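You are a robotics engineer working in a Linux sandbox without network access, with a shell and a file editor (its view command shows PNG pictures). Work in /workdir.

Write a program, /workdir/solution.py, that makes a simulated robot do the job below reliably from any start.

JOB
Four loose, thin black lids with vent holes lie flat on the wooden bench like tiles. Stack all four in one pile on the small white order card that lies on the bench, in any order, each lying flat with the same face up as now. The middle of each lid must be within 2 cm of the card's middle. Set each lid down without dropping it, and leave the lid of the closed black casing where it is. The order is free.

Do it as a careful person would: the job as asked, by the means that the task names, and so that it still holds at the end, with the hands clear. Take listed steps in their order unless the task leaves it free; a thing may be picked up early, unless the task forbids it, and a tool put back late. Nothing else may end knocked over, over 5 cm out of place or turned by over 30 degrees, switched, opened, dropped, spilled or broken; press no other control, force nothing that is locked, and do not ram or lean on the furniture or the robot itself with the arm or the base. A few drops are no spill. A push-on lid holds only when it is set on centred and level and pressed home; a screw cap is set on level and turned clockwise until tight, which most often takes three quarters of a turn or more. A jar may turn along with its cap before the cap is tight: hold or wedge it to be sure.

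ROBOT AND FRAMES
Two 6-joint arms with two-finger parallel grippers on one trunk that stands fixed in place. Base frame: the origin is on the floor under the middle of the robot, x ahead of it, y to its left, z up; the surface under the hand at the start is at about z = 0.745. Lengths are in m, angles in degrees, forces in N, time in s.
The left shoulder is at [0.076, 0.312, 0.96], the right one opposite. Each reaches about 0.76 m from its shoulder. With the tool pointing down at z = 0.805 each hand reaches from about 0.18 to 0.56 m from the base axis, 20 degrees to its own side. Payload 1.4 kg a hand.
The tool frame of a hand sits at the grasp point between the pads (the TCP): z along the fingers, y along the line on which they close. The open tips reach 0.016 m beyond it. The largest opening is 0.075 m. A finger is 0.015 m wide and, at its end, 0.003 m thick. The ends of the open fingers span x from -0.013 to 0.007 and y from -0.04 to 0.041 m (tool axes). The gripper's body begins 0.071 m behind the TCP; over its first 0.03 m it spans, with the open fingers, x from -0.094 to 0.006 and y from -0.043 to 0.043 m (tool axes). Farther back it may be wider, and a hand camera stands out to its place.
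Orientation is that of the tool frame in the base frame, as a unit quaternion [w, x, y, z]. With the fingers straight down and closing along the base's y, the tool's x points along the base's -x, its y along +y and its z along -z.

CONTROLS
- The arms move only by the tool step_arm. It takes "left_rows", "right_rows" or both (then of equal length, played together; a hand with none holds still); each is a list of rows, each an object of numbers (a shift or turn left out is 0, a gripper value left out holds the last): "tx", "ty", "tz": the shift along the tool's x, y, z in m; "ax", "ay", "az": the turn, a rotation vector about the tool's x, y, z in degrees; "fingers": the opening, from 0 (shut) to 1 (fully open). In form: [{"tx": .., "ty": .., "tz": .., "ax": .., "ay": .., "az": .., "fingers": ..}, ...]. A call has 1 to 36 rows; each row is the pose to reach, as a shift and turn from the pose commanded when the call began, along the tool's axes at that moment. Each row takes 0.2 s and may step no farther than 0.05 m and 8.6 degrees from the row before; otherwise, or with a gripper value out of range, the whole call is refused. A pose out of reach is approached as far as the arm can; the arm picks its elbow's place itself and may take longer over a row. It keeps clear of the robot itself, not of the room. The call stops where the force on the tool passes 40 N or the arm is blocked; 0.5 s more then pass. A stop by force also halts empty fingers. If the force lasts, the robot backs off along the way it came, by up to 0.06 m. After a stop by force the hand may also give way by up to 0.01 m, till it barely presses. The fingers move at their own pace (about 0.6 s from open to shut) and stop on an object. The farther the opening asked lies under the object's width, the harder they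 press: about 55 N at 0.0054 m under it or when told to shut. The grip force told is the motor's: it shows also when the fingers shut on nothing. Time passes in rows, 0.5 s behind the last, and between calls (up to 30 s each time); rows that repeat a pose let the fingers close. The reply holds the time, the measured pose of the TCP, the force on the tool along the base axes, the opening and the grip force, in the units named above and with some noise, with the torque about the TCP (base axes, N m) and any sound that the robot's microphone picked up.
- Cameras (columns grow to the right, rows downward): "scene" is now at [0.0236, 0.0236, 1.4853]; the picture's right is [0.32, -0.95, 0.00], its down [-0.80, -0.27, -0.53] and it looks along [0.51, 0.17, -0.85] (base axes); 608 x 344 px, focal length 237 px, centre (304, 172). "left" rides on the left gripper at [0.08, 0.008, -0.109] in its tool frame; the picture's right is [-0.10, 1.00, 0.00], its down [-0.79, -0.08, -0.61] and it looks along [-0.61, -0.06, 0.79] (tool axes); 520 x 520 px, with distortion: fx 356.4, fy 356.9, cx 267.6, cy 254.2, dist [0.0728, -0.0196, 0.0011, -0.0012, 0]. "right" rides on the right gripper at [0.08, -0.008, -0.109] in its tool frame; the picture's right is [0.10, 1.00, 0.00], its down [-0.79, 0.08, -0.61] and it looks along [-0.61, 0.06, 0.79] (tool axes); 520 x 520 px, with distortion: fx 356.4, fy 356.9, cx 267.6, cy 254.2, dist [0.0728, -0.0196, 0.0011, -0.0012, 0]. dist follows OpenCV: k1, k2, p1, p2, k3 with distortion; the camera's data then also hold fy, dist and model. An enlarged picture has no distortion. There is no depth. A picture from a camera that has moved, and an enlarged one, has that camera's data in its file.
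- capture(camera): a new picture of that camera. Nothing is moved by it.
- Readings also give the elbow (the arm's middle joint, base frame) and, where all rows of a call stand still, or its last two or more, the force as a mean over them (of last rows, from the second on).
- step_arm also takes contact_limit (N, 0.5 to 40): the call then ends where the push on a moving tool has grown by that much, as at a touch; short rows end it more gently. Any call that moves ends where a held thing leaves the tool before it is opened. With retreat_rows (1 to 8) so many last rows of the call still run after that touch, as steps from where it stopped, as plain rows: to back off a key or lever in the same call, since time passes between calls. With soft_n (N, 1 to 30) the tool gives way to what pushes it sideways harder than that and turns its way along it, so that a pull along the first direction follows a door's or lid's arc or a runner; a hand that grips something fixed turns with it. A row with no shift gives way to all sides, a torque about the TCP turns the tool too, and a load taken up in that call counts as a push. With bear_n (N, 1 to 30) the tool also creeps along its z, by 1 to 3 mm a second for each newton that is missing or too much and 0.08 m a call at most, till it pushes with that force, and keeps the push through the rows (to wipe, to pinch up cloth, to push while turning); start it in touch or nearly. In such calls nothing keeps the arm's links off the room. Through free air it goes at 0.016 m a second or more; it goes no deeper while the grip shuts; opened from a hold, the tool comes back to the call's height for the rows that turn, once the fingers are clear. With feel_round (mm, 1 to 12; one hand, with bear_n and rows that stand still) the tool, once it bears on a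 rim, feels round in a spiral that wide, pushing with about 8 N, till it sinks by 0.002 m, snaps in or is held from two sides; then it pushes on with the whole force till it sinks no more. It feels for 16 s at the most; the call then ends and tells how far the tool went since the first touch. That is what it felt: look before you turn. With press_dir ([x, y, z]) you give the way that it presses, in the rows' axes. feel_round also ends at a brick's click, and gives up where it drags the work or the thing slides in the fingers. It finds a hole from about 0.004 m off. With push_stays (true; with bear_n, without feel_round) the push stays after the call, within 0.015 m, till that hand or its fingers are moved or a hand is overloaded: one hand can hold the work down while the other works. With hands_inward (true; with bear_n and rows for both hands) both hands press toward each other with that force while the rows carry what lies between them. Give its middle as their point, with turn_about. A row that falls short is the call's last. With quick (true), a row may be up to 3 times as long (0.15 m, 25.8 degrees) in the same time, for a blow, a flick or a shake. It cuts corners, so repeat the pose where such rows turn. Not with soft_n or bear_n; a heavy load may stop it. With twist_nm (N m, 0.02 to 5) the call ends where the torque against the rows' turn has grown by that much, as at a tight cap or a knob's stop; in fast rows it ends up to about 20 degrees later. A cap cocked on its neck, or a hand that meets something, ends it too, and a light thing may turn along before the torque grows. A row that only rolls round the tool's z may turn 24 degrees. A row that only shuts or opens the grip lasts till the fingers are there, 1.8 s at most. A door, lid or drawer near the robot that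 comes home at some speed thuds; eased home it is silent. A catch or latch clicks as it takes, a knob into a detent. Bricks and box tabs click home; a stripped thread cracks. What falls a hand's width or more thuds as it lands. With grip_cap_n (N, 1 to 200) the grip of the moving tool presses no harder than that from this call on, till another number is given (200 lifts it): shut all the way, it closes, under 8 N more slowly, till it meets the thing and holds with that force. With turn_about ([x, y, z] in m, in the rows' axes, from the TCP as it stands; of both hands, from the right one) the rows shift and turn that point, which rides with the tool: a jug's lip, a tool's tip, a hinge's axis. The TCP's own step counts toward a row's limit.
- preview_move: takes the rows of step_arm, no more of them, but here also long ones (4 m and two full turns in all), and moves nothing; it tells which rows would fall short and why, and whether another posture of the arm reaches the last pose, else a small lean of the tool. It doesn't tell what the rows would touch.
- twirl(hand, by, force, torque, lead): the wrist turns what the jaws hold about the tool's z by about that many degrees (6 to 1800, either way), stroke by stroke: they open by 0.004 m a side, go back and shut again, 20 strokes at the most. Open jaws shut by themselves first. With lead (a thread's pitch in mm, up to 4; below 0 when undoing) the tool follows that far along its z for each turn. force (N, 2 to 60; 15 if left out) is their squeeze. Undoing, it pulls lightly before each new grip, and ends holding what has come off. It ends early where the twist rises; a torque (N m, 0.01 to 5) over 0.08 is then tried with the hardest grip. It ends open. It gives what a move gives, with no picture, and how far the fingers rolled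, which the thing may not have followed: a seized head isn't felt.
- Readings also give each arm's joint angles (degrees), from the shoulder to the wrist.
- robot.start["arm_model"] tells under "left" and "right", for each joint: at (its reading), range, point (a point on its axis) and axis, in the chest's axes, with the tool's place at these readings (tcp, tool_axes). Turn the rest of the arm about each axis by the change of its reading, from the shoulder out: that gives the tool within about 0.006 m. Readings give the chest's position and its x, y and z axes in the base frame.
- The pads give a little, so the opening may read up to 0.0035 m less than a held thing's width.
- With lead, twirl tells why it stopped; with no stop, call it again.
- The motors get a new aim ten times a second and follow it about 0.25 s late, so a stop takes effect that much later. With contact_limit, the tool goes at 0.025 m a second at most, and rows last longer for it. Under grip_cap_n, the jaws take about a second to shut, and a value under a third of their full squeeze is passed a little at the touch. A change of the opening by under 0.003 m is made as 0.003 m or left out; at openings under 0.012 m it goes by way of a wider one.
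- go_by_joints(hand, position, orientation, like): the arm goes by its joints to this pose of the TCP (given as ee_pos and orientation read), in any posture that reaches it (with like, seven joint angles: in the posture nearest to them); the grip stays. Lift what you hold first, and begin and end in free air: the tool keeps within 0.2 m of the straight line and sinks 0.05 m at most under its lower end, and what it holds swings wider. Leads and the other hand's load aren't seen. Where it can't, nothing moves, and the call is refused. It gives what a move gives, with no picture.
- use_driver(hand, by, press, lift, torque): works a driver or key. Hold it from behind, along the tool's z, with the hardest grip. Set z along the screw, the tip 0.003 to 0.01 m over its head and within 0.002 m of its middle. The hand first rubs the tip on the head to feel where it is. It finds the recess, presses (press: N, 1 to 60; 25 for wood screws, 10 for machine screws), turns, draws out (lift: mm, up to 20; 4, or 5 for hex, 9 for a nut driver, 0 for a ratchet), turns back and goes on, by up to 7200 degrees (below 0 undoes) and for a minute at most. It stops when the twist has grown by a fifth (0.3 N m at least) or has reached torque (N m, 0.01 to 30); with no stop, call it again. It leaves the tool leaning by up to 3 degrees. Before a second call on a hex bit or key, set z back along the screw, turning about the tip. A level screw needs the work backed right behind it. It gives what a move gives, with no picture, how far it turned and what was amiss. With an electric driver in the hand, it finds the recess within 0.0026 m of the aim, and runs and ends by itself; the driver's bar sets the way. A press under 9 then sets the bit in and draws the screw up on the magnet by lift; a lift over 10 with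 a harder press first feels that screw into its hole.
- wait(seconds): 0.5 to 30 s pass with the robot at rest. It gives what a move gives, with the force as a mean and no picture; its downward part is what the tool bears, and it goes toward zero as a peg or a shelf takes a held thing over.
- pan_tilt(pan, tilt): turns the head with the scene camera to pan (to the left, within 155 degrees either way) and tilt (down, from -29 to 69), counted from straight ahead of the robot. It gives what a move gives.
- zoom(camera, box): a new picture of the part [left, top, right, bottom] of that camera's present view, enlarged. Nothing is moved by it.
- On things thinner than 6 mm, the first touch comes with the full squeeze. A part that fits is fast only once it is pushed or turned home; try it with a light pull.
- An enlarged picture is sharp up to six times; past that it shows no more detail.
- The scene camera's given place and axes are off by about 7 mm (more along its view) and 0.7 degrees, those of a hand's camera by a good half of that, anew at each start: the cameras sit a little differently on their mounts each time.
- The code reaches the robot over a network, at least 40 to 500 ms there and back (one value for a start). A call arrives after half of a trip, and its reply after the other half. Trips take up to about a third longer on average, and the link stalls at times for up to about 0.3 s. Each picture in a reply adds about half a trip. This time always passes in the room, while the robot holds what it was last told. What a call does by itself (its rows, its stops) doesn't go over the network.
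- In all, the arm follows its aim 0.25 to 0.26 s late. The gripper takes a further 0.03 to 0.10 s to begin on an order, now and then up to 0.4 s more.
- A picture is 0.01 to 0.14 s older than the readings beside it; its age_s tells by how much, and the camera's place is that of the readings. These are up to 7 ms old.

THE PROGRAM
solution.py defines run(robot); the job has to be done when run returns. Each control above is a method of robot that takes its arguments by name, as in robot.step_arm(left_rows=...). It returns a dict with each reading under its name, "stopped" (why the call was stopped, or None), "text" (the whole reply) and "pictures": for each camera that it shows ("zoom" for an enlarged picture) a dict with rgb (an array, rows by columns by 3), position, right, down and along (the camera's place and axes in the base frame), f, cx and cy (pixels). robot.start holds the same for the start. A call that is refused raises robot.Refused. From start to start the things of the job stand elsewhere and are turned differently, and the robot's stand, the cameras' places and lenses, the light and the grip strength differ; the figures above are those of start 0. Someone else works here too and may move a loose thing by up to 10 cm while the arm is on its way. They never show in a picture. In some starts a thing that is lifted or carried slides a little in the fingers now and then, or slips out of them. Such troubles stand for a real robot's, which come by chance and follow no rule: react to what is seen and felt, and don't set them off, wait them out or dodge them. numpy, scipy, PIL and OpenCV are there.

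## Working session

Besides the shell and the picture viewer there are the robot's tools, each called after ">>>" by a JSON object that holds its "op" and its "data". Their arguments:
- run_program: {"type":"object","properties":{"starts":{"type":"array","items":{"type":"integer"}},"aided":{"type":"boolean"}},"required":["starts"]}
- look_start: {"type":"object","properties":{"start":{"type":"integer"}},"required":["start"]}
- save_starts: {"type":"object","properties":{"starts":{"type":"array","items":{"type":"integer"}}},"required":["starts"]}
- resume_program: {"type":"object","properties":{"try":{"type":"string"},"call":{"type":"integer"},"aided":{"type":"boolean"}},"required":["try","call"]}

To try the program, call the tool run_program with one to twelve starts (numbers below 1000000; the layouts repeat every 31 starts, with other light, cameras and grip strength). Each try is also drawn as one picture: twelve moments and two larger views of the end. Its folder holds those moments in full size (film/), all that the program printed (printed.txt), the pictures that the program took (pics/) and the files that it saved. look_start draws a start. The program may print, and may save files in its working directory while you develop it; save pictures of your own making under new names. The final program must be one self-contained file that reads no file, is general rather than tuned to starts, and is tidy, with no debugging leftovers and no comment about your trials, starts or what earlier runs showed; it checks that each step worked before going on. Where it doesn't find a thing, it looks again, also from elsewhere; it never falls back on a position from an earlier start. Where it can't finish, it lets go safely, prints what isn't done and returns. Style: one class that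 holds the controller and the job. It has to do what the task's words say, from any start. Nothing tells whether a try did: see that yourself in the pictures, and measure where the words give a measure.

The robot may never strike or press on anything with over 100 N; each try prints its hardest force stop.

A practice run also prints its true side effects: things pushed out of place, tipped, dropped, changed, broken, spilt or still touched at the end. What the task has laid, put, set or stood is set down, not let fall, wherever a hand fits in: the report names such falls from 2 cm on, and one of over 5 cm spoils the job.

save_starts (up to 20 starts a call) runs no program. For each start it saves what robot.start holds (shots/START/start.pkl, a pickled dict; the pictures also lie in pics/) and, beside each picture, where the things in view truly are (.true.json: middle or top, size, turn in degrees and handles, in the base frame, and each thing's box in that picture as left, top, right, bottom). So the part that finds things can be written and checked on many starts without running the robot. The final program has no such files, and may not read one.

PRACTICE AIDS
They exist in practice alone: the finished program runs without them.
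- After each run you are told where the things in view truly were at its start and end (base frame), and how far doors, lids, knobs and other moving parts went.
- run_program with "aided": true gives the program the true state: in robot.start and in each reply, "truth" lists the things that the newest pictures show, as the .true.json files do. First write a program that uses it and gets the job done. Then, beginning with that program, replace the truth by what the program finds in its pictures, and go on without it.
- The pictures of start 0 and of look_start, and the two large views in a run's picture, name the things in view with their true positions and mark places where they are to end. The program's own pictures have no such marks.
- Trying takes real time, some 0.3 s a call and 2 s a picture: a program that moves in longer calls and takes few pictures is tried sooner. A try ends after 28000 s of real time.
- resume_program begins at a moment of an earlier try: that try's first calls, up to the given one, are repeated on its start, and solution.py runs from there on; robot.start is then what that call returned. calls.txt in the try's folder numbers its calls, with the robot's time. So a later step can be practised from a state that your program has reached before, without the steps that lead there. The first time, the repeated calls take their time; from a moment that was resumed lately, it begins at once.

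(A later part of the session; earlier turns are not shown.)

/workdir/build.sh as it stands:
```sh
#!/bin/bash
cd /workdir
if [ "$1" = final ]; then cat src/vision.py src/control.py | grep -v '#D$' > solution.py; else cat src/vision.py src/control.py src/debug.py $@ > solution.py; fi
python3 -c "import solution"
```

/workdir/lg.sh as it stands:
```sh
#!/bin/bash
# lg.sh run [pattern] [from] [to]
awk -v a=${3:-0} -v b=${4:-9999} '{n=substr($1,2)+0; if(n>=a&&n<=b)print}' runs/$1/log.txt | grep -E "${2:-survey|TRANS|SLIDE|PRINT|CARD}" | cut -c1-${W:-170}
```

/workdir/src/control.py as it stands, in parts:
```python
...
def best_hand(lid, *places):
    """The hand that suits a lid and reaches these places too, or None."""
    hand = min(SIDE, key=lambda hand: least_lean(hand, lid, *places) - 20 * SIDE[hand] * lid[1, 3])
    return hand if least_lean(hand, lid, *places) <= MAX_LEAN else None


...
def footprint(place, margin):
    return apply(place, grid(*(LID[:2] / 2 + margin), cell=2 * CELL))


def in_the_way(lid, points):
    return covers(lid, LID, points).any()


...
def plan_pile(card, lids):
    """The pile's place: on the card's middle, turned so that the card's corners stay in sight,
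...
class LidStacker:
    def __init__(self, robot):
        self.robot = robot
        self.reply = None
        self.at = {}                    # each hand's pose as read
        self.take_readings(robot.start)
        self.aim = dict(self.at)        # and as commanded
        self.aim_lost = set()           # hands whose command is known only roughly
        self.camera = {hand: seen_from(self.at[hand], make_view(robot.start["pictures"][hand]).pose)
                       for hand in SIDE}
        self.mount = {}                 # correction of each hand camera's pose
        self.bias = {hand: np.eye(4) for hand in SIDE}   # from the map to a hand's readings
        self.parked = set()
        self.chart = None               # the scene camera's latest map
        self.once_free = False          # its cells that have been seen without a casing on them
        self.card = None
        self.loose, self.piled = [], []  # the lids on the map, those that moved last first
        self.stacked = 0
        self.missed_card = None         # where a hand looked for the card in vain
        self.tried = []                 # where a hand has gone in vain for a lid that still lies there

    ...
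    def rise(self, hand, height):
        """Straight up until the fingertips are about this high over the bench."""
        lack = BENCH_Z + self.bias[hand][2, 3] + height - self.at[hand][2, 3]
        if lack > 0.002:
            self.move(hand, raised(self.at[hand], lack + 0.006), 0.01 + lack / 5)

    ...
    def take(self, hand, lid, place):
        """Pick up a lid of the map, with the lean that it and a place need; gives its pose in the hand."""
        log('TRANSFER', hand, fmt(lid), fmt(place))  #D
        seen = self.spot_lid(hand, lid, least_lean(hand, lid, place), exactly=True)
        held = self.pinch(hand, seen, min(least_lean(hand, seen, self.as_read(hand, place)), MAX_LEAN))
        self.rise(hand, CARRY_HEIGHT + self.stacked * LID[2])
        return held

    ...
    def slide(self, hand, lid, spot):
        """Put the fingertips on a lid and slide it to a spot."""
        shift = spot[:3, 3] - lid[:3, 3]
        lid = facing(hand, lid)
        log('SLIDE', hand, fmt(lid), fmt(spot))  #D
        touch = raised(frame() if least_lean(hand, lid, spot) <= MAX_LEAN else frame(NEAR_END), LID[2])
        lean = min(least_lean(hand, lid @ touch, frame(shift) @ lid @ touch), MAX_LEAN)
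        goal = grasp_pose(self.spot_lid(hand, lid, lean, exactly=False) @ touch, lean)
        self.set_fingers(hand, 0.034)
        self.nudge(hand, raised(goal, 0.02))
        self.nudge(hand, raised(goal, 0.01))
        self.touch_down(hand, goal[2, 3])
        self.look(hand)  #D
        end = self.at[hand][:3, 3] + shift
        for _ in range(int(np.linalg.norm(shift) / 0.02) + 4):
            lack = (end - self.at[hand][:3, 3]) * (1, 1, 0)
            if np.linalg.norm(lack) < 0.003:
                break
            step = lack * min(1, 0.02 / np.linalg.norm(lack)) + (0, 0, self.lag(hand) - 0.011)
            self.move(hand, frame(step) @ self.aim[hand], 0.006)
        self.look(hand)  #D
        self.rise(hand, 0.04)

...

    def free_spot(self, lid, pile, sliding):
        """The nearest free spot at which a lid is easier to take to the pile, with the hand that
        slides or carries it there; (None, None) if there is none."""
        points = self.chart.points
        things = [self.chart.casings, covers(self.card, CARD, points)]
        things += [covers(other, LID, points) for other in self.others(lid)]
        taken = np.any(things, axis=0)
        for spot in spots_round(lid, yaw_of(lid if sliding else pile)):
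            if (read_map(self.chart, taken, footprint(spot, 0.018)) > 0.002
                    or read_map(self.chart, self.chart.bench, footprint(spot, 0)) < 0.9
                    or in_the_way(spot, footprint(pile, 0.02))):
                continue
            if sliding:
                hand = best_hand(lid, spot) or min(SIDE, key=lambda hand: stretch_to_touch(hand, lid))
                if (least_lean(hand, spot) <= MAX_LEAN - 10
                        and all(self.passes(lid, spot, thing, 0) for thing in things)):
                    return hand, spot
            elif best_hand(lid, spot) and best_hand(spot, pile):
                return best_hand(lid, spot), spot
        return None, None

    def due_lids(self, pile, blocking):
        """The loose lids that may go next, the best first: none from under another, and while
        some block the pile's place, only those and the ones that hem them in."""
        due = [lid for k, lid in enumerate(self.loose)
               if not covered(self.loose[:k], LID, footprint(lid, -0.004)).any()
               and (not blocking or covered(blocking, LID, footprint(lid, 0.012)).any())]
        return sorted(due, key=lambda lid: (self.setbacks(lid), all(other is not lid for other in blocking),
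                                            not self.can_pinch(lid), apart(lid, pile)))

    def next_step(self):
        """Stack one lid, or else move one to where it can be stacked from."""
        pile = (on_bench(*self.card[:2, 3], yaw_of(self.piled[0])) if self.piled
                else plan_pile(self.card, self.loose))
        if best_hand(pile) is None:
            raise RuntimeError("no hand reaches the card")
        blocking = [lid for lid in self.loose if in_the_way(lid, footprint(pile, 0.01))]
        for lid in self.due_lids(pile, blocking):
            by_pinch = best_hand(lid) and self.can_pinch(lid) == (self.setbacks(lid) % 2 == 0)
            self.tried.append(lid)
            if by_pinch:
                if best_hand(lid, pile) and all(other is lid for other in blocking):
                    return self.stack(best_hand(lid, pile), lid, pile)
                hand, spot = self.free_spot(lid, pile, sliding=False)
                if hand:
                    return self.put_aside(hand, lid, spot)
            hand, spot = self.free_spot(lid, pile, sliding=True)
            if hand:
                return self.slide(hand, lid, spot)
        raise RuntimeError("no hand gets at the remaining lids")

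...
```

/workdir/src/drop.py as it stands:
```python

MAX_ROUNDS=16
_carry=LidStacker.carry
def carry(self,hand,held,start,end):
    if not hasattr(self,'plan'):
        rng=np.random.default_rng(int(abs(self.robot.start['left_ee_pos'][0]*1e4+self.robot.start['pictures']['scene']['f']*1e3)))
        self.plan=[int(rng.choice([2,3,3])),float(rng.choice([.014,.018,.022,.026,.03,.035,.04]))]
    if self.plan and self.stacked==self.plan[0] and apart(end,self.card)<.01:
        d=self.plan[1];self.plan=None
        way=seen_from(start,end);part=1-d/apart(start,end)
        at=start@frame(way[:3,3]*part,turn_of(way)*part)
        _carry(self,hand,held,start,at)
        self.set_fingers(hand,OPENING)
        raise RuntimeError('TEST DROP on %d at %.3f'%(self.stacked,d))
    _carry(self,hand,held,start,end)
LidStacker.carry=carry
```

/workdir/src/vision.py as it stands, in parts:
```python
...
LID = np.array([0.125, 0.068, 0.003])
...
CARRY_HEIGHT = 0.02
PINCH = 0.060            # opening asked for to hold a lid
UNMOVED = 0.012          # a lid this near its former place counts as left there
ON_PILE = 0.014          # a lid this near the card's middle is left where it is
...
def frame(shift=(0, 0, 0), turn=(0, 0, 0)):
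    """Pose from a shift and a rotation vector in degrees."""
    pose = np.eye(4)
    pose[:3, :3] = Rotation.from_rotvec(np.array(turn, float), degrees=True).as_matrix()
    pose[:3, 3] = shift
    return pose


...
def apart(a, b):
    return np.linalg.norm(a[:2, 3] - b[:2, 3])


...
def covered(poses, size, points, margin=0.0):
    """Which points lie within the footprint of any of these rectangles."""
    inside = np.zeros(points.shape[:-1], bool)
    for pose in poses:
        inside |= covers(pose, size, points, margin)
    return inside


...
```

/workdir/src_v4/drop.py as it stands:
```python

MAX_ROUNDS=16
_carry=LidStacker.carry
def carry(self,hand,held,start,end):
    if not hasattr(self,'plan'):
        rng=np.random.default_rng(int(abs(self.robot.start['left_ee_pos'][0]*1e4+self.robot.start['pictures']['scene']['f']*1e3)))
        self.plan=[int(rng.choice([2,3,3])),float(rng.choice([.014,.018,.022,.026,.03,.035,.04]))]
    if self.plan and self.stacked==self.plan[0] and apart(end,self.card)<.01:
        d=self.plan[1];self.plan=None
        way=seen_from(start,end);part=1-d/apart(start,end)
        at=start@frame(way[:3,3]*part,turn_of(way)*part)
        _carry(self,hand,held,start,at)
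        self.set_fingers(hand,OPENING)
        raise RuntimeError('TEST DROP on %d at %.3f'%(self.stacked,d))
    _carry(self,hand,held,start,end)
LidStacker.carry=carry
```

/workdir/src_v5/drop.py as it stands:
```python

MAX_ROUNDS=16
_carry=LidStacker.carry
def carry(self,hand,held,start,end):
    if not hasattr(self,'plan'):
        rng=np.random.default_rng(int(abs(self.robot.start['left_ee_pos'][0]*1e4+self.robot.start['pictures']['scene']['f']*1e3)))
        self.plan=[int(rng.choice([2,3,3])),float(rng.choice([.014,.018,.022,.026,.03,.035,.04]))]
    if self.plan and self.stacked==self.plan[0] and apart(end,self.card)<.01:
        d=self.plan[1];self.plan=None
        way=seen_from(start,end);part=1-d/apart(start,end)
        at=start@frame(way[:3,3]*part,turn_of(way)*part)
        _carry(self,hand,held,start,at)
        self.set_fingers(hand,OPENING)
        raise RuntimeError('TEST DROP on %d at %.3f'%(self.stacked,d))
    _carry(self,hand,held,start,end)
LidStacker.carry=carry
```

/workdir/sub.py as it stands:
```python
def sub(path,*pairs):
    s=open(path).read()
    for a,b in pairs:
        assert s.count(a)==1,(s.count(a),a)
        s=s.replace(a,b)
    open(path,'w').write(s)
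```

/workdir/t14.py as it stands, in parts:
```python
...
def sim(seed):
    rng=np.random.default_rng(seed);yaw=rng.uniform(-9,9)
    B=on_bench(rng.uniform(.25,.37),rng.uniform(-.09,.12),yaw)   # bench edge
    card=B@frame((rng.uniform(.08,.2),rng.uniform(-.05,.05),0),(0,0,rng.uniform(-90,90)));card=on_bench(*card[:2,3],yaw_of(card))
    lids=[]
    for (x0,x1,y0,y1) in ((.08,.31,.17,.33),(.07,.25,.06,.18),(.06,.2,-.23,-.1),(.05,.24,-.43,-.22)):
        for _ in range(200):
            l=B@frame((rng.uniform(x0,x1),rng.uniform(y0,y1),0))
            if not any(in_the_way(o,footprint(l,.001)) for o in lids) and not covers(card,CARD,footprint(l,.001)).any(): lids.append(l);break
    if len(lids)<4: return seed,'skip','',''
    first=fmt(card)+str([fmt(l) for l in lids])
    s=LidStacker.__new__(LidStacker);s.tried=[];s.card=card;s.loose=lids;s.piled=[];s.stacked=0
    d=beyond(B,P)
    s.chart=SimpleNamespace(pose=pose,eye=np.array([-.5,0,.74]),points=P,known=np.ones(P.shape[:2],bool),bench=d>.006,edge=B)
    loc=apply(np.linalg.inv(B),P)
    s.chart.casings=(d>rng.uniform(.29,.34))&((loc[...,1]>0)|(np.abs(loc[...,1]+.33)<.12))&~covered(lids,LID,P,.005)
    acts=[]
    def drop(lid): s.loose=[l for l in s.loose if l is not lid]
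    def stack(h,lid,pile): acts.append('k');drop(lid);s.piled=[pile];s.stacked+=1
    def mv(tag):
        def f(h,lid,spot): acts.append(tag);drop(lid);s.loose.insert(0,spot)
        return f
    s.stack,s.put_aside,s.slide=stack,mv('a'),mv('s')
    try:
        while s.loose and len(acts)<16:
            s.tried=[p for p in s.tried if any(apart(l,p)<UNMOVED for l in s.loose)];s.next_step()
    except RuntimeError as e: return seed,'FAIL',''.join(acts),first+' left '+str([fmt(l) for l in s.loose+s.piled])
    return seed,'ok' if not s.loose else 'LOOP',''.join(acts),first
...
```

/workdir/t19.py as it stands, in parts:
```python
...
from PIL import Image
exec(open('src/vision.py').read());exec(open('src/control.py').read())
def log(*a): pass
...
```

```bash
cd /workdir && python3 - <<'E'
s=open('t14.py').read()
a=s.index('    lids=[]\n');b=s.index('    first=')
s=s[:a]+'''    pile=plan_pile(card,[]);side=rng.choice([-1,1]);n=[int(rng.integers(0,3))]
    off=lambda: pile@frame((rng.uniform(-.005,.005),side*rng.uniform(.016,.035),0),(0,0,rng.uniform(-4,4)))
    lids=[off()]
'''+s[b:]
s=s.replace("s.piled=[];s.stacked=0","s.piled=[pile];s.stacked=1;s.dragged=True")
s=s.replace("s.loose.insert(0,spot)\n","s.loose.insert(0,spot);g(lid)\n").replace("    def mv(tag):","""    def g(lid):
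        if n[0] and apart(lid,pile)<.04: n[0]-=1;s.loose.insert(1,off())
    def mv(tag):""")
open('t21.py','w').write(s)
t=open('t14.py').read().replace("s.stacked=0","s.stacked=0;s.dragged=True");open('t14.py','w').write(t)
E
time python3 t21.py 0 120; time python3 t14.py 0 200
```

```text
Counter({'FAIL': 75, 'ok': 45}) Counter({1: 60, 2: 50, 4: 7, 6: 3})
1 FAIL ss (558 -78 -14)['(567 -103 17)'] left ['(424 -160 23)', '(565 -102 18)', '(570 -198 17)', '(558 -78 21)']
3 FAIL s (422 19 -19)['(411 47 12)'] left ['(416 141 12)', '(416 42 16)', '(422 19 15)']
4 FAIL ss (399 138 -14)['(376 161 39)'] left ['(522 225 41)', '(388 159 43)', '(358 270 39)', '(399 138 39)']
5 FAIL s (465 -15 -16)['(455 -1 25)'] left ['(436 107 25)', '(454 6 25)', '(465 -15 21)']
6 FAIL ss (416 38 25)['(405 11 -21)'] left ['(525 -87 -14)', '(409 7 -22)', '(349 -66 -21)', '(416 38 -18)']
8 FAIL s (545 4 -23)['(543 22 3)'] left ['(563 115 3)', '(541 24 1)', '(545 4 3)']
9 FAIL s (454 78 81)['(456 95 8)'] left ['(468 204 8)', '(447 93 12)', '(454 78 9)']
12 FAIL s (464 -73 -53)['(468 -40 -12)'] left ['(512 44 -12)', '(469 -56 -17)', '(464 -73 -15)']
13 FAIL s (468 51 87)['(461 84 7)'] left ['(475 178 7)', '(470 69 3)', '(468 51 3)']
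14 FAIL ss (474 91 15)['(493 75 46)'] left ['(385 -46 47)', '(491 72 43)', '(542 -7 46)', '(474 91 45)']
15 FAIL s (433 -5 -60)['(430 19 7)'] left ['(446 128 7)', '(435 21 7)', '(433 -5 3)']
16 FAIL s (423 -56 -85)['(438 -65 47)'] left ['(497 -158 47)', '(438 -68 47)', '(423 -56 45)']
17 FAIL s (396 12 -14)['(386 41 17)'] left ['(383 136 17)', '(391 29 25)', '(396 12 21)']
18 FAIL s (427 13 10)['(440 35 -30)'] left ['(487 117 -30)', '(445 42 -24)', '(427 13 -27)']
19 FAIL s (448 -54 38)['(452 -32 -6)'] left ['(490 71 -6)', '(451 -30 -8)', '(448 -54 -9)']
21 FAIL s (412 80 -88)['(408 46 1)'] left ['(410 -49 1)', '(414 45 -2)', '(412 80 0)']
22 FAIL ss (432 -82 85)['(430 -99 -18)'] left ['(548 -192 -19)', '(420 -111 -19)', '(371 -192 -18)', '(432 -82 -18)']
24 FAIL s (440 30 9)['(455 56 -36)'] left ['(530 115 -36)', '(460 57 -43)', '(440 30 -39)']
25 FAIL ss (368 -107 -61)['(383 -119 40)'] left ['(276 -230 44)', '(383 -129 43)', '(429 -219 40)', '(368 -107 42)']
26 FAIL s (444 -45 9)['(453 -20 -30)'] left ['(500 63 -30)', '(458 -14 -27)', '(444 -45 -27)']
28 FAIL s (445 35 -24)['(454 11 14)'] left ['(453 -84 14)', '(454 5 9)', '(445 35 12)']
29 FAIL s (416 -33 86)['(418 -50 10)'] left ['(409 -159 10)', '(425 -67 15)', '(416 -33 12)']
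32 FAIL s (439 -5 79)['(440 27 -0)'] left ['(466 118 -0)', '(439 23 3)', '(439 -5 0)']
33 FAIL s (429 108 -26)['(422 126 21)'] left ['(410 236 21)', '(418 123 20)', '(429 108 21)']
34 FAIL s (511 -65 43)['(502 -90 -23)'] left ['(465 -177 -23)', '(498 -93 -30)', '(511 -65 -27)']
36 FAIL ss (427 103 -4)['(417 121 36)'] left ['(440 265 36)', '(409 125 42)', '(427 103 39)']
38 FAIL s (436 104 -83)['(425 125 27)'] left ['(403 233 27)', '(419 129 28)', '(436 104 27)']
40 FAIL s (419 133 80)['(401 154 38)'] left ['(386 263 38)', '(399 154 32)', '(419 133 36)']
41 FAIL s (515 -4 -19)['(511 19 13)'] left ['(514 114 13)', '(513 19 11)', '(515 -4 12)']
42 FAIL s (469 64 -89)['(469 83 9)'] left ['(481 192 9)', '(469 92 12)', '(469 64 9)']
43 FAIL s (435 -68 -47)['(433 -44 -0)'] left ['(462 62 -0)', '(439 -47 -2)', '(435 -68 0)']
45 FAIL s (491 75 52)['(487 99 13)'] left ['(465 191 13)', '(488 105 12)', '(491 75 12)']
46 FAIL s (407 30 -67)['(410 56 2)'] left ['(435 163 2)', '(407 61 -4)', '(407 30 0)']
48 FAIL s (485 27 63)['(486 58 -2)'] left ['(514 149 -2)', '(481 52 -1)', '(485 27 0)']
49 FAIL s (477 1 90)['(482 -24 -3)'] left ['(452 -115 -3)', '(478 -22 2)', '(477 1 0)']
51 FAIL ss (389 7 -43)['(391 -17 -0)'] left ['(543 -47 2)', '(388 -28 -2)', '(362 -124 -0)', '(389 7 0)']
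53 FAIL ss (520 -89 21)['(534 -57 -19)'] left ['(401 26 -20)', '(528 -59 -18)', '(565 33 -19)', '(520 -89 -21)']
54 FAIL ss (457 -128 -13)['(431 -149 -42)'] left ['(550 -257 -48)', '(443 -146 -42)', '(378 -209 -42)', '(457 -128 -45)']
55 FAIL s (462 -34 52)['(466 -16 -0)'] left ['(495 90 -0)', '(463 -17 -1)', '(462 -34 0)']
56 FAIL s (418 132 -44)['(432 109 31)'] left ['(481 27 31)', '(437 105 30)', '(418 132 33)']
57 FAIL s (427 83 -59)['(433 62 8)'] left ['(419 -47 8)', '(433 49 13)', '(427 83 9)']
61 FAIL s (507 38 87)['(506 58 19)'] left ['(497 168 19)', '(500 64 19)', '(507 38 18)']
62 FAIL s (454 97 79)['(468 69 19)'] left ['(475 -26 19)', '(456 77 19)', '(454 97 21)']
63 FAIL s (510 -76 -58)['(500 -98 -17)'] left ['(472 -188 -17)', '(503 -94 -22)', '(510 -76 -21)']
64 FAIL s (425 -24 -67)['(431 -42 11)'] left ['(424 -152 11)', '(433 -52 11)', '(425 -24 15)']
69 FAIL s (481 94 58)['(475 108 22)'] left ['(461 217 22)', '(471 126 23)', '(481 94 21)']
71 FAIL s (467 28 -86)['(464 55 -4)'] left ['(494 145 -4)', '(465 50 1)', '(467 28 0)']
73 FAIL s (485 -62 -84)['(473 -92 -13)'] left ['(428 -176 -13)', '(474 -85 -13)', '(485 -62 -15)']
75 FAIL s (434 78 40)['(438 111 -4)'] left ['(469 200 -4)', '(437 94 -3)', '(434 78 0)']
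76 FAIL s (538 27 -29)['(545 8 5)'] left ['(553 -87 5)', '(536 5 4)', '(538 27 6)']
77 FAIL s (437 -46 -15)['(442 -69 23)'] left ['(479 -156 23)', '(445 -63 20)', '(437 -46 21)']
78 FAIL s (540 1 11)['(531 -24 -14)'] left ['(486 -108 -14)', '(530 -26 -13)', '(540 1 -15)']
80 FAIL s (403 -63 -45)['(419 -88 24)'] left ['(434 -182 24)', '(413 -88 25)', '(403 -63 27)']
83 FAIL ss (371 20 -49)['(370 -3 1)'] left ['(521 -52 -1)', '(371 -4 1)', '(343 -110 1)', '(371 20 0)']
84 FAIL s (546 54 46)['(546 32 9)'] left ['(506 -70 9)', '(547 30 4)', '(546 54 6)']
86 FAIL ss (396 31 55)['(392 7 -1)'] left ['(543 -34 -1)', '(401 3 3)', '(362 -99 -1)', '(396 31 0)']
87 FAIL s (482 -58 -55)['(485 -28 -8)'] left ['(521 60 -8)', '(479 -41 -9)', '(482 -58 -6)']
89 FAIL s (425 70 74)['(426 48 -3)'] left ['(421 -62 -3)', '(429 37 -2)', '(425 70 0)']
90 FAIL s (463 33 -70)['(466 9 -4)'] left ['(430 -95 -4)', '(466 8 1)', '(463 33 0)']
93 FAIL s (443 43 -71)['(443 12 -4)'] left ['(412 -78 -4)', '(448 24 2)', '(443 43 0)']
94 FAIL s (428 38 -48)['(432 59 4)'] left ['(454 167 4)', '(432 70 -3)', '(428 38 0)']
100 FAIL ss (401 27 23)['(399 -3 -14)'] left ['(545 -31 -11)', '(397 1 -8)', '(400 -98 -14)', '(401 27 -12)']
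101 FAIL s (445 75 84)['(441 110 4)'] left ['(459 203 4)', '(445 100 2)', '(445 75 6)']
102 FAIL s (437 89 -13)['(452 57 22)'] left ['(439 -37 22)', '(448 60 24)', '(437 89 24)']
104 FAIL s (429 -47 52)['(428 -75 3)'] left ['(432 -170 3)', '(429 -77 3)', '(429 -47 0)']
105 FAIL s (510 -74 -50)['(519 -48 -20)'] left ['(551 42 -20)', '(518 -56 -20)', '(510 -74 -18)']
107 FAIL s (475 23 -74)['(484 5 15)'] left ['(483 -105 15)', '(476 6 9)', '(475 23 12)']
111 FAIL ss (431 26 -77)['(427 5 -26)'] left ['(545 -90 -25)', '(417 -5 -26)', '(354 -78 -26)', '(431 26 -24)']
112 FAIL sa (428 26 -8)['(441 44 -40)'] left ['(538 94 -42)', '(453 49 -40)', '(428 26 -42)']
113 FAIL s (419 -84 82)['(416 -67 2)'] left ['(441 40 2)', '(421 -63 -3)', '(419 -84 0)']
114 FAIL s (430 24 30)['(442 54 -24)'] left ['(457 148 -24)', '(435 50 -24)', '(430 24 -21)']
115 FAIL s (504 -14 -65)['(503 6 -1)'] left ['(504 116 -1)', '(501 11 -3)', '(504 -14 0)']
117 FAIL s (391 53 -29)['(390 72 0)'] left ['(389 167 0)', '(389 69 3)', '(391 53 0)']
118 FAIL s (467 -14 -76)['(471 10 3)'] left ['(466 105 3)', '(470 14 -1)', '(467 -14 0)']
119 FAIL s (430 121 -77)['(413 142 34)'] left ['(406 252 34)', '(424 140 31)', '(430 121 30)']
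Counter({'ok': 198, 'skip': 2}) Counter({4: 133, 5: 60, 6: 4, 0: 2, 7: 1})
real	1m13.316s
user	2m23.248s
sys	0m1.232s

real	0m25.494s
user	0m48.770s
sys	0m1.430s
```

```bash
cd /workdir && python3 - <<'E'
from sub import sub
sub('src/control.py',
('''    def free_spot(self, lid, pile, sliding):
        """The nearest free spot at which a lid is easier to take to the pile, with the hand that
        slides or carries it there; (None, None) if there is none."""''',
'''    def free_spot(self, lid, pile, sliding, gap=0.02):
        """The nearest free spot, a gap off the pile, at which a lid is easier to take to the pile,
        with the hand that slides or carries it there; (None, None) if there is none."""'''),
('in_the_way(spot, footprint(pile, 0.02))','in_the_way(spot, footprint(pile, gap))'),
('''        some block the pile's place, only those and the ones that hem them in."""''',
 '''        some block the pile's place, only those and the ones that may hem them in."""'''),
('''               and (not blocking or covered(blocking, LID, footprint(lid, 0.012)).any())]''',
 '''               and (not blocking or in_the_way(lid, footprint(pile, ELBOW_ROOM - 0.01)))]'''),
('''                hand, spot = self.free_spot(lid, pile, sliding=False)
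''','''                hemming = blocking and all(other is not lid for other in blocking)
                hand, spot = self.free_spot(lid, pile, sliding=False, gap=ELBOW_ROOM if hemming else 0.02)
'''),
('''            hand, spot = self.free_spot(lid, pile, sliding=True)
''','''            elif self.piled and not self.dragged and apart(lid, pile) < 0.03 and best_hand(lid, pile):
                self.stacked += 1       # it lies flat on the pile's top, only off the middle
                return self.slide(best_hand(lid, pile), lid, pile)
            hand, spot = self.free_spot(lid, pile, sliding=True)
'''),
('''        self.missed_card = None ''','''        self.dragged = False            # whether the last lid was slid, which can shift those under it
        self.missed_card = None '''),
('''        self.rise(hand, CARRY_HEIGHT + self.stacked * LID[2])
        return held''','''        self.dragged = False
        self.rise(hand, CARRY_HEIGHT + self.stacked * LID[2])
        return held'''),
('''        end = self.at[hand][:3, 3] + shift
''','''        self.dragged = True
        end = self.at[hand][:3, 3] + shift
'''))
import re
for f in ('src/vision.py','src/control.py'):
    s=open(f).read()
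    if 'UNMOVED = ' in s:
        s=s.replace('UNMOVED = ','ELBOW_ROOM = 0.13        # round the pile, to slide a lid off it\nUNMOVED = ');open(f,'w').write(s)
E
python3 t21.py 0 120 | cut -c1-200 | head -30; python3 t14.py 0 600 | cut -c1-200
```

```text
Counter({'ok': 107, 'FAIL': 13}) Counter({2: 44, 5: 26, 7: 25, 8: 10, 4: 9, 6: 4, 3: 2})
9 FAIL sasa (454 78 81)['(456 95 8)'] left ['(315 264 9)', '(454 110 8)', '(476 284 9)', '(454 78 9)']
19 FAIL sa (448 -54 38)['(452 -32 -6)'] left ['(541 133 -9)', '(451 -30 -8)', '(448 -54 -9)']
28 FAIL sa (445 35 -24)['(454 11 14)'] left ['(470 -163 12)', '(454 5 9)', '(445 35 12)']
32 FAIL sa (439 -5 79)['(440 27 -0)'] left ['(486 196 0)', '(439 23 3)', '(439 -5 0)']
38 FAIL sa (436 104 -83)['(425 125 27)'] left ['(407 313 27)', '(419 129 28)', '(436 104 27)']
55 FAIL sasa (462 -34 52)['(466 -16 -0)'] left ['(516 259 0)', '(457 1 1)', '(515 167 0)', '(462 -34 0)']
62 FAIL sa (454 97 79)['(468 69 19)'] left ['(483 -105 21)', '(456 77 19)', '(454 97 21)']
77 FAIL sas (437 -46 -15)['(442 -69 23)'] left ['(398 -163 20)', '(453 -77 23)', '(508 -231 21)', '(437 -46 21)']
101 FAIL sa (445 75 84)['(441 110 4)'] left ['(471 282 6)', '(445 100 2)', '(445 75 6)']
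107 FAIL sa (475 23 -74)['(484 5 15)'] left ['(479 -185 12)', '(476 6 9)', '(475 23 12)']
113 FAIL sa (419 -84 82)['(416 -67 2)'] left ['(462 117 0)', '(421 -63 -3)', '(419 -84 0)']
117 FAIL sas (391 53 -29)['(390 72 0)'] left ['(463 151 3)', '(395 85 1)', '(414 259 0)', '(391 53 0)']
118 FAIL sa (467 -14 -76)['(471 10 3)'] left ['(466 185 0)', '(470 14 -1)', '(467 -14 0)']
Counter({'ok': 596, 'skip': 4}) Counter({4: 400, 5: 177, 6: 17, 0: 4, 7: 2})
```

```bash
cd /workdir && sed -i 's/^ELBOW_ROOM = 0.13 /ELBOW_ROOM = 0.17 /' src/*.py && python3 t21.py 0 160 | cut -c1-200 | head -30; python3 t14.py 0 600 | cut -c1-200; sed -i 's/^MAX_ROUNDS=16//' src/drop.py; bash build.sh src/drop.py
```

```text
Counter({'ok': 160}) Counter({7: 51, 2: 44, 5: 37, 4: 13, 8: 10, 6: 4, 9: 1})
117 ok sassaskkk (391 53 -29)['(390 72 0)']
Counter({'ok': 596, 'skip': 4}) Counter({4: 400, 5: 176, 6: 18, 0: 4, 7: 2})
```

>>> {"op": "run_program", "data": {"starts": [172,170,166,174,186,187,188,189]}}

```text
start 172: the program ran to its end; ended at 242 s after 168 calls; force stops 0; side effects: none; picture: runs/023_start172/film.png
truly, at the start (base frame, m): vented lid middle [0.492, 0.291, 0.747], turned -91.0 degrees; job card middle [0.367, 0.07, 0.745], turned 147.0 degrees; vented lid middle [0.368, 0.18, 0.747], turned -91.0 degrees; vented lid middle [0.457, -0.139, 0.747], turned -91.0 degrees; vented lid middle [0.353, -0.287, 0.747], turned -91.0 degrees; small casing middle [0.669, 0.06, 0.768], turned -100.0 degrees
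truly, at the end (base frame, m): vented lid middle [0.369, 0.069, 0.754], turned -86.0 degrees; job card middle [0.367, 0.07, 0.745], turned 147.0 degrees; vented lid middle [0.364, 0.071, 0.747], turned -87.0 degrees; vented lid middle [0.363, 0.069, 0.75], turned -86.0 degrees; vented lid middle [0.361, 0.071, 0.757], turned -91.0 degrees; parts scale tare button middle [0.572, 0.651, 0.764], slid to -0.0 (shut 0.0, open 0.002)
truly, parts that move: parts scale tare button slides from 0 (shut) to 2 (open) mm: -0 at the start, -0 to -0 on the way, -0 at the end; top tool cabinet drawer slides from 0 (shut) to 335 (open) mm: 0 at the start, 0 to 0 on the way, 0 at the end; press power switch turns from -12 (shut) to 12 (open) degrees: -12 at the start, -12 to -12 on the way, -12 at the end; second tool cabinet drawer slides from 0 (shut) to 335 (open) mm: 0 at the start, 0 to 0 on the way, 0 at the end
Trouble: TEST DROP on 3 at 0.022.
All four lids are stacked on the card.

start 170: the program ran to its end; ended at 245 s after 169 calls; force stops 0; side effects: none; picture: runs/023_start170/film.png
truly, at the start (base frame, m): vented lid middle [0.549, 0.26, 0.747], turned -96.0 degrees; job card middle [0.45, -0.05, 0.745], turned 126.0 degrees; vented lid middle [0.507, 0.065, 0.747], turned -96.0 degrees; vented lid middle [0.46, -0.197, 0.747], turned -96.0 degrees; vented lid middle [0.331, -0.447, 0.747], turned -96.0 degrees; rough large casing middle [0.642, -0.397, 0.785], turned 87.0 degrees; small casing middle [0.676, -0.028, 0.768], turned -105.0 degrees
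truly, at the end (base frame, m): vented lid middle [0.445, -0.05, 0.754], turned -84.0 degrees; job card middle [0.45, -0.05, 0.745], turned 126.0 degrees; vented lid middle [0.447, -0.047, 0.747], turned -90.0 degrees; vented lid middle [0.448, -0.05, 0.757], turned -91.0 degrees
truly, parts that move: parts scale tare button slides from 0 (shut) to 2 (open) mm: -0 at the start, -0 to -0 on the way, -0 at the end; top tool cabinet drawer slides from 0 (shut) to 335 (open) mm: 0 at the start, 0 to 0 on the way, 0 at the end; press power switch turns from -12 (shut) to 12 (open) degrees: -12 at the start, -12 to -12 on the way, -12 at the end; second tool cabinet drawer slides from 0 (shut) to 335 (open) mm: 0 at the start, 0 to 0 on the way, 0 at the end
Trouble: TEST DROP on 2 at 0.026.
All four lids are stacked on the card.

start 166: the program ran to its end; ended at 235 s after 175 calls; force stops 0; side effects: none; picture: runs/023_start166/film.png
truly, at the start (base frame, m): vented lid middle [0.461, 0.234, 0.747], turned -94.0 degrees; job card middle [0.354, 0.026, 0.745], turned 81.0 degrees; vented lid middle [0.48, 0.092, 0.747], turned -94.0 degrees; vented lid middle [0.393, -0.16, 0.747], turned -94.0 degrees; vented lid middle [0.352, -0.308, 0.747], turned -94.0 degrees; prepared casing middle [0.697, 0.434, 0.768], turned -6.0 degrees; rough large casing middle [0.66, -0.341, 0.785], turned 89.0 degrees; top tool cabinet drawer middle [0.513, 0.502, 0.525], slid to 0.0 (shut 0.0, open 0.335); parts scale middle [0.709, 0.674, 0.754], turned -94.0 degrees; small casing middle [0.684, 0.029, 0.768], turned -103.0 degrees; prepared casing middle [0.692, 0.284, 0.768], turned -1.0 degrees
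truly, at the end (base frame, m): vented lid middle [0.352, 0.027, 0.754], turned -90.0 degrees; job card middle [0.354, 0.026, 0.745], turned 81.0 degrees; vented lid middle [0.357, 0.024, 0.747], turned -89.0 degrees; vented lid middle [0.352, 0.021, 0.75], turned -89.0 degrees; vented lid middle [0.346, 0.027, 0.757], turned -88.0 degrees
truly, parts that move: top tool cabinet drawer slides from 0 (shut) to 335 (open) mm: 0 at the start, 0 to 0 on the way, 0 at the end; parts scale tare button slides from 0 (shut) to 2 (open) mm: -0 at the start, -0 to -0 on the way, -0 at the end; press power switch turns from -12 (shut) to 12 (open) degrees: -12 at the start, -12 to -12 on the way, -12 at the end
Trouble: TEST DROP on 3 at 0.022.
All four lids are stacked on the card.

start 174: the program ran to its end; ended at 271 s after 202 calls; force stops 0; side effects: none; picture: runs/023_start174/film.png
truly, at the start (base frame, m): vented lid middle [0.511, 0.335, 0.747], turned -87.0 degrees; job card middle [0.388, 0.119, 0.745], turned 106.0 degrees; vented lid middle [0.426, 0.247, 0.747], turned -87.0 degrees; vented lid middle [0.502, -0.012, 0.747], turned -87.0 degrees; vented lid middle [0.458, -0.156, 0.747], turned -87.0 degrees
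truly, at the end (base frame, m): vented lid middle [0.39, 0.116, 0.754], turned -70.0 degrees; job card middle [0.388, 0.118, 0.745], turned 106.0 degrees; vented lid middle [0.388, 0.116, 0.747], turned -69.0 degrees; vented lid middle [0.385, 0.116, 0.75], turned -69.0 degrees; vented lid middle [0.388, 0.117, 0.757], turned -70.0 degrees
truly, parts that move: top tool cabinet drawer slides from 0 (shut) to 335 (open) mm: 0 at the start, 0 to 0 on the way, 0 at the end; press power switch turns from -12 (shut) to 12 (open) degrees: -12 at the start, -12 to -12 on the way, -12 at the end
Trouble: TEST DROP on 3 at 0.035.
All four lids are stacked on the card.

start 186: the program ran to its end; ended at 314 s after 223 calls; force stops 0; side effects: none; picture: runs/023_start186/film.png
truly, at the start (base frame, m): vented lid middle [0.53, 0.279, 0.747], turned -89.0 degrees; job card middle [0.442, 0.065, 0.745], turned -19.0 degrees; vented lid middle [0.497, 0.189, 0.747], turned -89.0 degrees; vented lid middle [0.369, -0.07, 0.747], turned -89.0 degrees; vented lid middle [0.389, -0.243, 0.747], turned -89.0 degrees
truly, at the end (base frame, m): vented lid middle [0.445, 0.061, 0.754], turned -72.0 degrees; job card middle [0.442, 0.065, 0.745], turned -19.0 degrees; vented lid middle [0.444, 0.063, 0.747], turned -73.0 degrees; vented lid middle [0.443, 0.062, 0.75], turned -72.0 degrees; vented lid middle [0.444, 0.062, 0.757], turned -73.0 degrees; parts scale tare button middle [0.566, 0.654, 0.764], slid to -0.0 (shut 0.0, open 0.002)
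truly, parts that move: parts scale tare button slides from 0 (shut) to 2 (open) mm: -0 at the start, -0 to -0 on the way, -0 at the end; top tool cabinet drawer slides from 0 (shut) to 335 (open) mm: 0 at the start, 0 to 0 on the way, 0 at the end; press power switch turns from -12 (shut) to 12 (open) degrees: -12 at the start, -12 to -12 on the way, -12 at the end
Trouble: TEST DROP on 3 at 0.030.
All four lids are stacked on the card.

start 187: the program ran to its end; ended at 249 s after 174 calls; force stops 0; side effects: none; picture: runs/023_start187/film.png
truly, at the start (base frame, m): vented lid middle [0.444, 0.189, 0.747], turned -90.0 degrees; job card middle [0.443, 0.003, 0.745], turned 0.0 degrees; vented lid middle [0.425, 0.082, 0.747], turned -90.0 degrees; vented lid middle [0.38, -0.113, 0.747], turned -90.0 degrees; vented lid middle [0.374, -0.215, 0.747], turned -90.0 degrees; rough large casing middle [0.663, -0.339, 0.785], turned 93.0 degrees; small casing middle [0.663, 0.032, 0.768], turned -99.0 degrees; small casing middle [0.654, 0.132, 0.768], turned -86.0 degrees; prepared casing middle [0.655, 0.287, 0.768], turned 3.0 degrees
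truly, at the end (base frame, m): vented lid middle [0.448, 0.012, 0.754], turned -118.0 degrees; job card middle [0.444, 0.003, 0.745], turned 0.0 degrees; vented lid middle [0.442, 0.004, 0.747], turned -127.0 degrees; vented lid middle [0.441, 0.003, 0.75], turned -127.0 degrees; vented lid middle [0.442, 0.005, 0.757], turned -127.0 degrees; parts scale tare button middle [0.561, 0.622, 0.764], slid to -0.0 (shut 0.0, open 0.002)
truly, parts that move: parts scale tare button slides from 0 (shut) to 2 (open) mm: -0 at the start, -0 to -0 on the way, -0 at the end; first brass insert of the left prepared casing slides from 0 (shut) to 5 (open) mm: 0 at the start, 0 to 0 on the way, 0 at the end; top tool cabinet drawer slides from 0 (shut) to 335 (open) mm: 0 at the start, 0 to 0 on the way, 0 at the end; press power switch turns from -12 (shut) to 12 (open) degrees: -12 at the start, -12 to -12 on the way, -12 at the end
Trouble: TEST DROP on 2 at 0.022.
All four lids are stacked on the card.

start 188: the program ran to its end; ended at 625 s after 408 calls; force stops 0; side effects: none; picture: runs/023_start188/film.png
truly, at the start (base frame, m): vented lid middle [0.388, 0.278, 0.747], turned -89.0 degrees; job card middle [0.449, -0.005, 0.745], turned -98.0 degrees; vented lid middle [0.422, 0.097, 0.747], turned -89.0 degrees; vented lid middle [0.36, -0.223, 0.747], turned -89.0 degrees; vented lid middle [0.369, -0.314, 0.747], turned -89.0 degrees; small casing middle [0.656, 0.142, 0.768], turned -85.0 degrees; small casing middle [0.668, 0.042, 0.768], turned -98.0 degrees; prepared casing middle [0.653, 0.297, 0.768], turned 4.0 degrees
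truly, at the end (base frame, m): vented lid middle [0.445, 0.001, 0.754], turned -86.0 degrees; job card middle [0.446, 0.0, 0.745], turned -100.0 degrees; vented lid middle [0.443, -0.001, 0.747], turned -87.0 degrees; vented lid middle [0.442, -0.001, 0.75], turned -86.0 degrees; vented lid middle [0.444, 0.001, 0.757], turned -86.0 degrees; parts scale tare button middle [0.55, 0.63, 0.764], slid to -0.0 (shut 0.0, open 0.002)
truly, parts that move: parts scale tare button slides from 0 (shut) to 2 (open) mm: -0 at the start, -0 to -0 on the way, -0 at the end; top tool cabinet drawer slides from 0 (shut) to 335 (open) mm: 0 at the start, 0 to 0 on the way, 0 at the end; press power switch turns from -12 (shut) to 12 (open) degrees: -12 at the start, -12 to -12 on the way, -12 at the end; first brass insert of the right prepared casing slides from 0 (shut) to 5 (open) mm: 0 at the start, 0 to 0 on the way, 0 at the end; second tool cabinet drawer slides from 0 (shut) to 335 (open) mm: 0 at the start, 0 to 0 on the way, 0 at the end
Trouble: TEST DROP on 3 at 0.026.
All four lids are stacked on the card.

start 189: the program ran to its end; ended at 370 s after 201 calls; force stops 0; side effects: none; picture: runs/023_start189/film.png
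truly, at the start (base frame, m): vented lid middle [0.641, 0.207, 0.747], turned -97.0 degrees; job card middle [0.444, 0.002, 0.745], turned 45.0 degrees; vented lid middle [0.545, 0.145, 0.747], turned -97.0 degrees; vented lid middle [0.464, -0.21, 0.747], turned -97.0 degrees; vented lid middle [0.418, -0.334, 0.747], turned -97.0 degrees; rough large casing middle [0.709, -0.398, 0.785], turned 86.0 degrees
truly, at the end (base frame, m): vented lid middle [0.443, -0.004, 0.754], turned -133.0 degrees; job card middle [0.444, 0.002, 0.745], turned 45.0 degrees; vented lid middle [0.442, 0.002, 0.747], turned -135.0 degrees; vented lid middle [0.437, 0.0, 0.75], turned -135.0 degrees; vented lid middle [0.441, 0.002, 0.757], turned -134.0 degrees
truly, parts that move: parts scale tare button slides from 0 (shut) to 2 (open) mm: -0 at the start, -0 to -0 on the way, -0 at the end; top tool cabinet drawer slides from 0 (shut) to 335 (open) mm: 0 at the start, 0 to 0 on the way, 0 at the end; press power switch turns from -12 (shut) to 12 (open) degrees: -12 at the start, -12 to -12 on the way, -12 at the end
Trouble: TEST DROP on 3 at 0.035.
All four lids are stacked on the card.
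```

```bash
cd /workdir && ./lg.sh 023_start188 'survey|TRANS|SLIDE|PRINT|CARD|STACK|ASIDE' 110; ./lg.sh 023_start188 '.' 140 175 | head -70
```

```text
[119] survey 0 (435 -10 82) ['(433 -11 15)', '(359 -316 1)']
[121] CARD (7.5 -15.0 1.8 | -0.9 1.7 1.0) 0
[121] TRANSFER right (359 -316 1) (435 -10 15)
[142] PRINT Trouble: TEST DROP on 3 at 0.026.
[146] survey 0 (435 -11 82) ['(437 -38 15)', '(433 -10 15)']
[146] SLIDE right (437 -38 15) (435 -11 15)
[163] survey 0 (435 -9 82) ['(435 -15 14)', '(433 14 15)']
[163] SLIDE left (433 14 15) (433 124 15)
[185] survey 0 (432 -6 80) ['(428 94 7)', '(430 -26 -2)', '(435 -6 -4)']
[185] SLIDE right (430 -26 -2) (398 -132 -2)
[210] survey 0 (432 -8 81) ['(428 94 7)', '(432 -29 -1)', '(393 -127 1)', '(404 -57 89)', '(432 -58 89)']
[210] TRANSFER left (428 94 7) (414 234 6)
[237] survey 0 (432 -8 81) ['(418 229 6)', '(432 -28 -1)', '(393 -127 1)', '(404 -56 -90)', '(432 -57 89)', '(403 -95 8)']
[237] SLIDE right (403 -95 8) (557 -115 8)
[265] survey 0 (431 -6 80) ['(392 -128 1)', '(432 -27 -2)', '(555 -114 5)', '(418 229 6)']
[267] CARD (7.6 -14.9 0.6 | -1.1 1.5 0.6) 0
[267] TRANSFER right (432 -27 -2) (431 -6 3)
[300] survey 0 (432 -7 80) ['(392 -128 1)', '(555 -114 5)', '(431 -8 3)', '(418 229 6)']
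[302] CARD (7.5 -14.9 1.4 | -1.1 1.5 0.7) 0
[302] TRANSFER right (392 -128 1) (432 -7 3)
[336] survey 0 (432 -7 80) ['(430 -8 4)', '(555 -114 5)', '(418 229 6)']
[338] CARD (7.7 -15.9 1.7 | -1.3 1.5 0.2) 0
[338] TRANSFER right (555 -114 5) (432 -7 4)
[371] survey 0 (432 -6 80) ['(432 -7 4)', '(418 229 6)']
[373] CARD (8.7 -12.8 0.8 | -0.0 -1.1 -2.1) 0
[373] TRANSFER left (418 229 6) (432 -6 4)
[408] survey 0 (432 -7 80) ['(432 -7 4)']
[408] PRINT All four lids are stacked on the card.
[140]    . r 198.1 at (363.9 -315.7 771.3 | -1.6 -4.5 1.4) lag [ 0.3 -2.  39.3] F [-0.6, -0.7, -3.1] w 0.0663 50.9  
[141]    . r 203.7 at (443.8 -31.4 780.5 | -0.6 -7.0 14.9) lag [ 75.6 283.9   3.6] F [-8.1, -6.0, 0.8] w 0.0663 51.5  
[142]    . r 205.8 at (444.5 -32.1 780.8 | -0.5 -7.0 14.9) lag [ 1.8 -1.5  3.3] F [0.0, 0.0, 1.1] w 0.0751 0.0  
[142] PRINT Trouble: TEST DROP on 3 at 0.026.
[143]    . r 207.3 at (441.6 -34.9 784.7 | -1.0 -6.1 14.8) lag [-1.  -4.3  7.3] F [-0.8, -0.6, -2.2] w 0.0751 0.0  
[144]    . r 209.0 at (440.7 -36.2 835.8 | -1.3 -5.4 15.0) lag [-3.7 -4.1 43. ] F [-5.4, -2.8, -2.0] w 0.0751 0.2  
[145]    . r 213.9 at (200.6 -548.6 980.2 | -0.3 -0.3 0.2) lag [-241.  -513.7  137.4] F [-1.6, 2.9, -1.4] w 0.0751 0.1  
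[146]    card? [0.32 1.   0.22 0.33] True
[146] survey 0 (435 -11 82) ['(437 -38 15)', '(433 -10 15)']
[146] SLIDE right (437 -38 15) (435 -11 15)
[147]    . r 221.8 at (415.4 -42.9 810.5 | -1.0 -2.8 15.5) lag [ 215.9  507.1 -169.5] F [-5.0, -4.5, -0.2] w 0.0751 0.0  
[148] spot 0 (14.7 1.1 1.8 | -1.9 -0.1 1.0) (14.7 -3.3 0.8 | 5.4 -7.3 2.0) [1.   0.48 0.71 0.02]
[149]    . r 223.7 at (415.6 -42.6 810.8 | -1.3 -2.6 15.5) lag [ 2.  -0.7  3.4] F [-2.7, -2.3, 0.8] w 0.0343 0.0  
[150]    . r 226.1 at (448.4 -36.6 771.2 | 6.2 -8.9 16.4) lag [ 34.7   5.2 -36.2] F [-0.3, 0.5, 1.9] w 0.0343 0.0  
[151]    . r 227.4 at (449.0 -37.6 759.8 | 6.4 -8.6 16.8) lag [ 2.2  0.9 -5.7] F [-0.8, -0.3, 1.3] w 0.0343 0.1  
[152]    . r 229.1 at (449.1 -38.2 757.8 | 6.4 -8.6 16.8) lag [1.9 2.7 4.4] F [0.8, 0.5, 4.7] w 0.0343 0.1  
[153]    . r 230.6 at (449.0 -38.1 757.3 | 6.6 -8.6 16.8) lag [ 1.8  2.8 14.6] F [-1.5, -0.4, 8.1] w 0.0343 0.0  
[155]    . r 233.0 at (450.4 -23.6 758.7 | 6.9 -9.0 16.8) lag [ 3.2 17.3 24.7] F [-5.6, -5.0, 4.1] w 0.0343 0.0  
[156]    . r 234.7 at (448.0 -11.5 758.6 | 6.9 -9.0 16.7) lag [ 2.4  9.5 12.2] F [-4.6, -4.7, 2.9] w 0.0343 0.0  
[158]    . r 236.9 at (446.1 -14.8 782.2 | 6.4 -7.8 16.6) lag [ 3.6 -6.2 34.6] F [1.4, 0.4, -3.1] w 0.0343 0.0  
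[159]    . r 238.1 at (442.9 -16.6 784.4 | 6.1 -7.1 16.6) lag [-5.1 -4.9 -7.5] F [-0.8, -0.5, -1.5] w 0.0343 0.0  
[160]    . r 239.6 at (444.1 -16.4 786.2 | 6.1 -7.3 16.5) lag [-1.9 -1.5 -5.6] F [-2.3, -0.8, -2.0] w 0.0745 0.0  
[161]    . r 241.3 at (442.5 -18.0 835.5 | 5.8 -6.6 16.5) lag [-3.5 -3.1 43.7] F [-1.2, -2.0, -0.8] w 0.0745 0.1  
[162]    . r 246.4 at (201.2 -547.1 979.0 | 0.1 -0.3 -0.1) lag [-242.9 -530.7  137.1] F [-1.5, 2.9, -1.8] w 0.0745 0.2  
[163]    card? [1.   0.29 0.32 0.17] True
[163] survey 0 (435 -9 82) ['(435 -15 14)', '(433 14 15)']
[163] SLIDE left (433 14 15) (433 124 15)
[164]    . l 254.6 at (408.2 10.4 809.0 | 1.0 -2.4 12.9) lag [ 208.7 -539.6 -171. ] F [1.8, 0.4, 0.5] w 0.0751 0.0  
[165] spot 0 (21.3 2.5 0.5 | 1.1 -0.6 -1.6) (15.9 4.7 3.4 | 1.0 -1.8 -2.4) [0.26 1.   0.03 1.  ]
[166]    . l 257.0 at (407.7 11.0 807.6 | 1.3 -2.4 13.0) lag [0.1 1.  1.8] F [-4.7, 3.8, -0.5] w 0.0337 0.0  
[167]    . l 259.3 at (442.8 18.5 774.2 | 1.3 -3.8 12.3) lag [ 35.2   8.5 -31.6] F [-2.6, 1.4, -0.2] w 0.0337 0.0  
[168]    . l 260.6 at (446.4 20.0 765.0 | 0.9 -4.2 12.3) lag [ 2.5 -0.8 -5.1] F [-2.7, 0.6, 1.1] w 0.0337 0.1  
[169]    . l 262.3 at (446.5 19.6 758.4 | 0.9 -4.2 12.3) lag [ 1.4 -4.4  0.5] F [0.0, 0.0, 3.6] w 0.0337 0.0  
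[170]    . l 263.6 at (446.5 19.5 758.1 | 0.9 -4.2 12.3) lag [ 1.4 -4.5 12.2] F [0.4, -0.1, 5.2] w 0.0337 0.1  
[171]    . l 264.9 at (446.4 19.3 757.6 | 0.5 -4.0 12.2) lag [ 1.4 -4.8 18.1] F [-1.6, 1.7, 6.7] w 0.0337 0.0  
[173]    . l 267.4 at (448.1 28.0 757.2 | -1.7 -3.9 12.3) lag [ 3.   3.9 23.9] F [2.8, -3.9, 3.0] w 0.034 0.0  
[174]    . l 269.5 at (449.1 47.2 756.8 | -1.6 -4.4 12.4) lag [ 3.9  3.1 10.3] F [4.8, -4.9, 2.9] w 0.034 0.7  
[175]    . l 271.6 at (447.5 74.4 752.6 | -0.1 -4.0 12.5) lag [ 2.5 10.3  6.4] F [5.3, -2.9, 1.6] w 0.0337 0.2  
```

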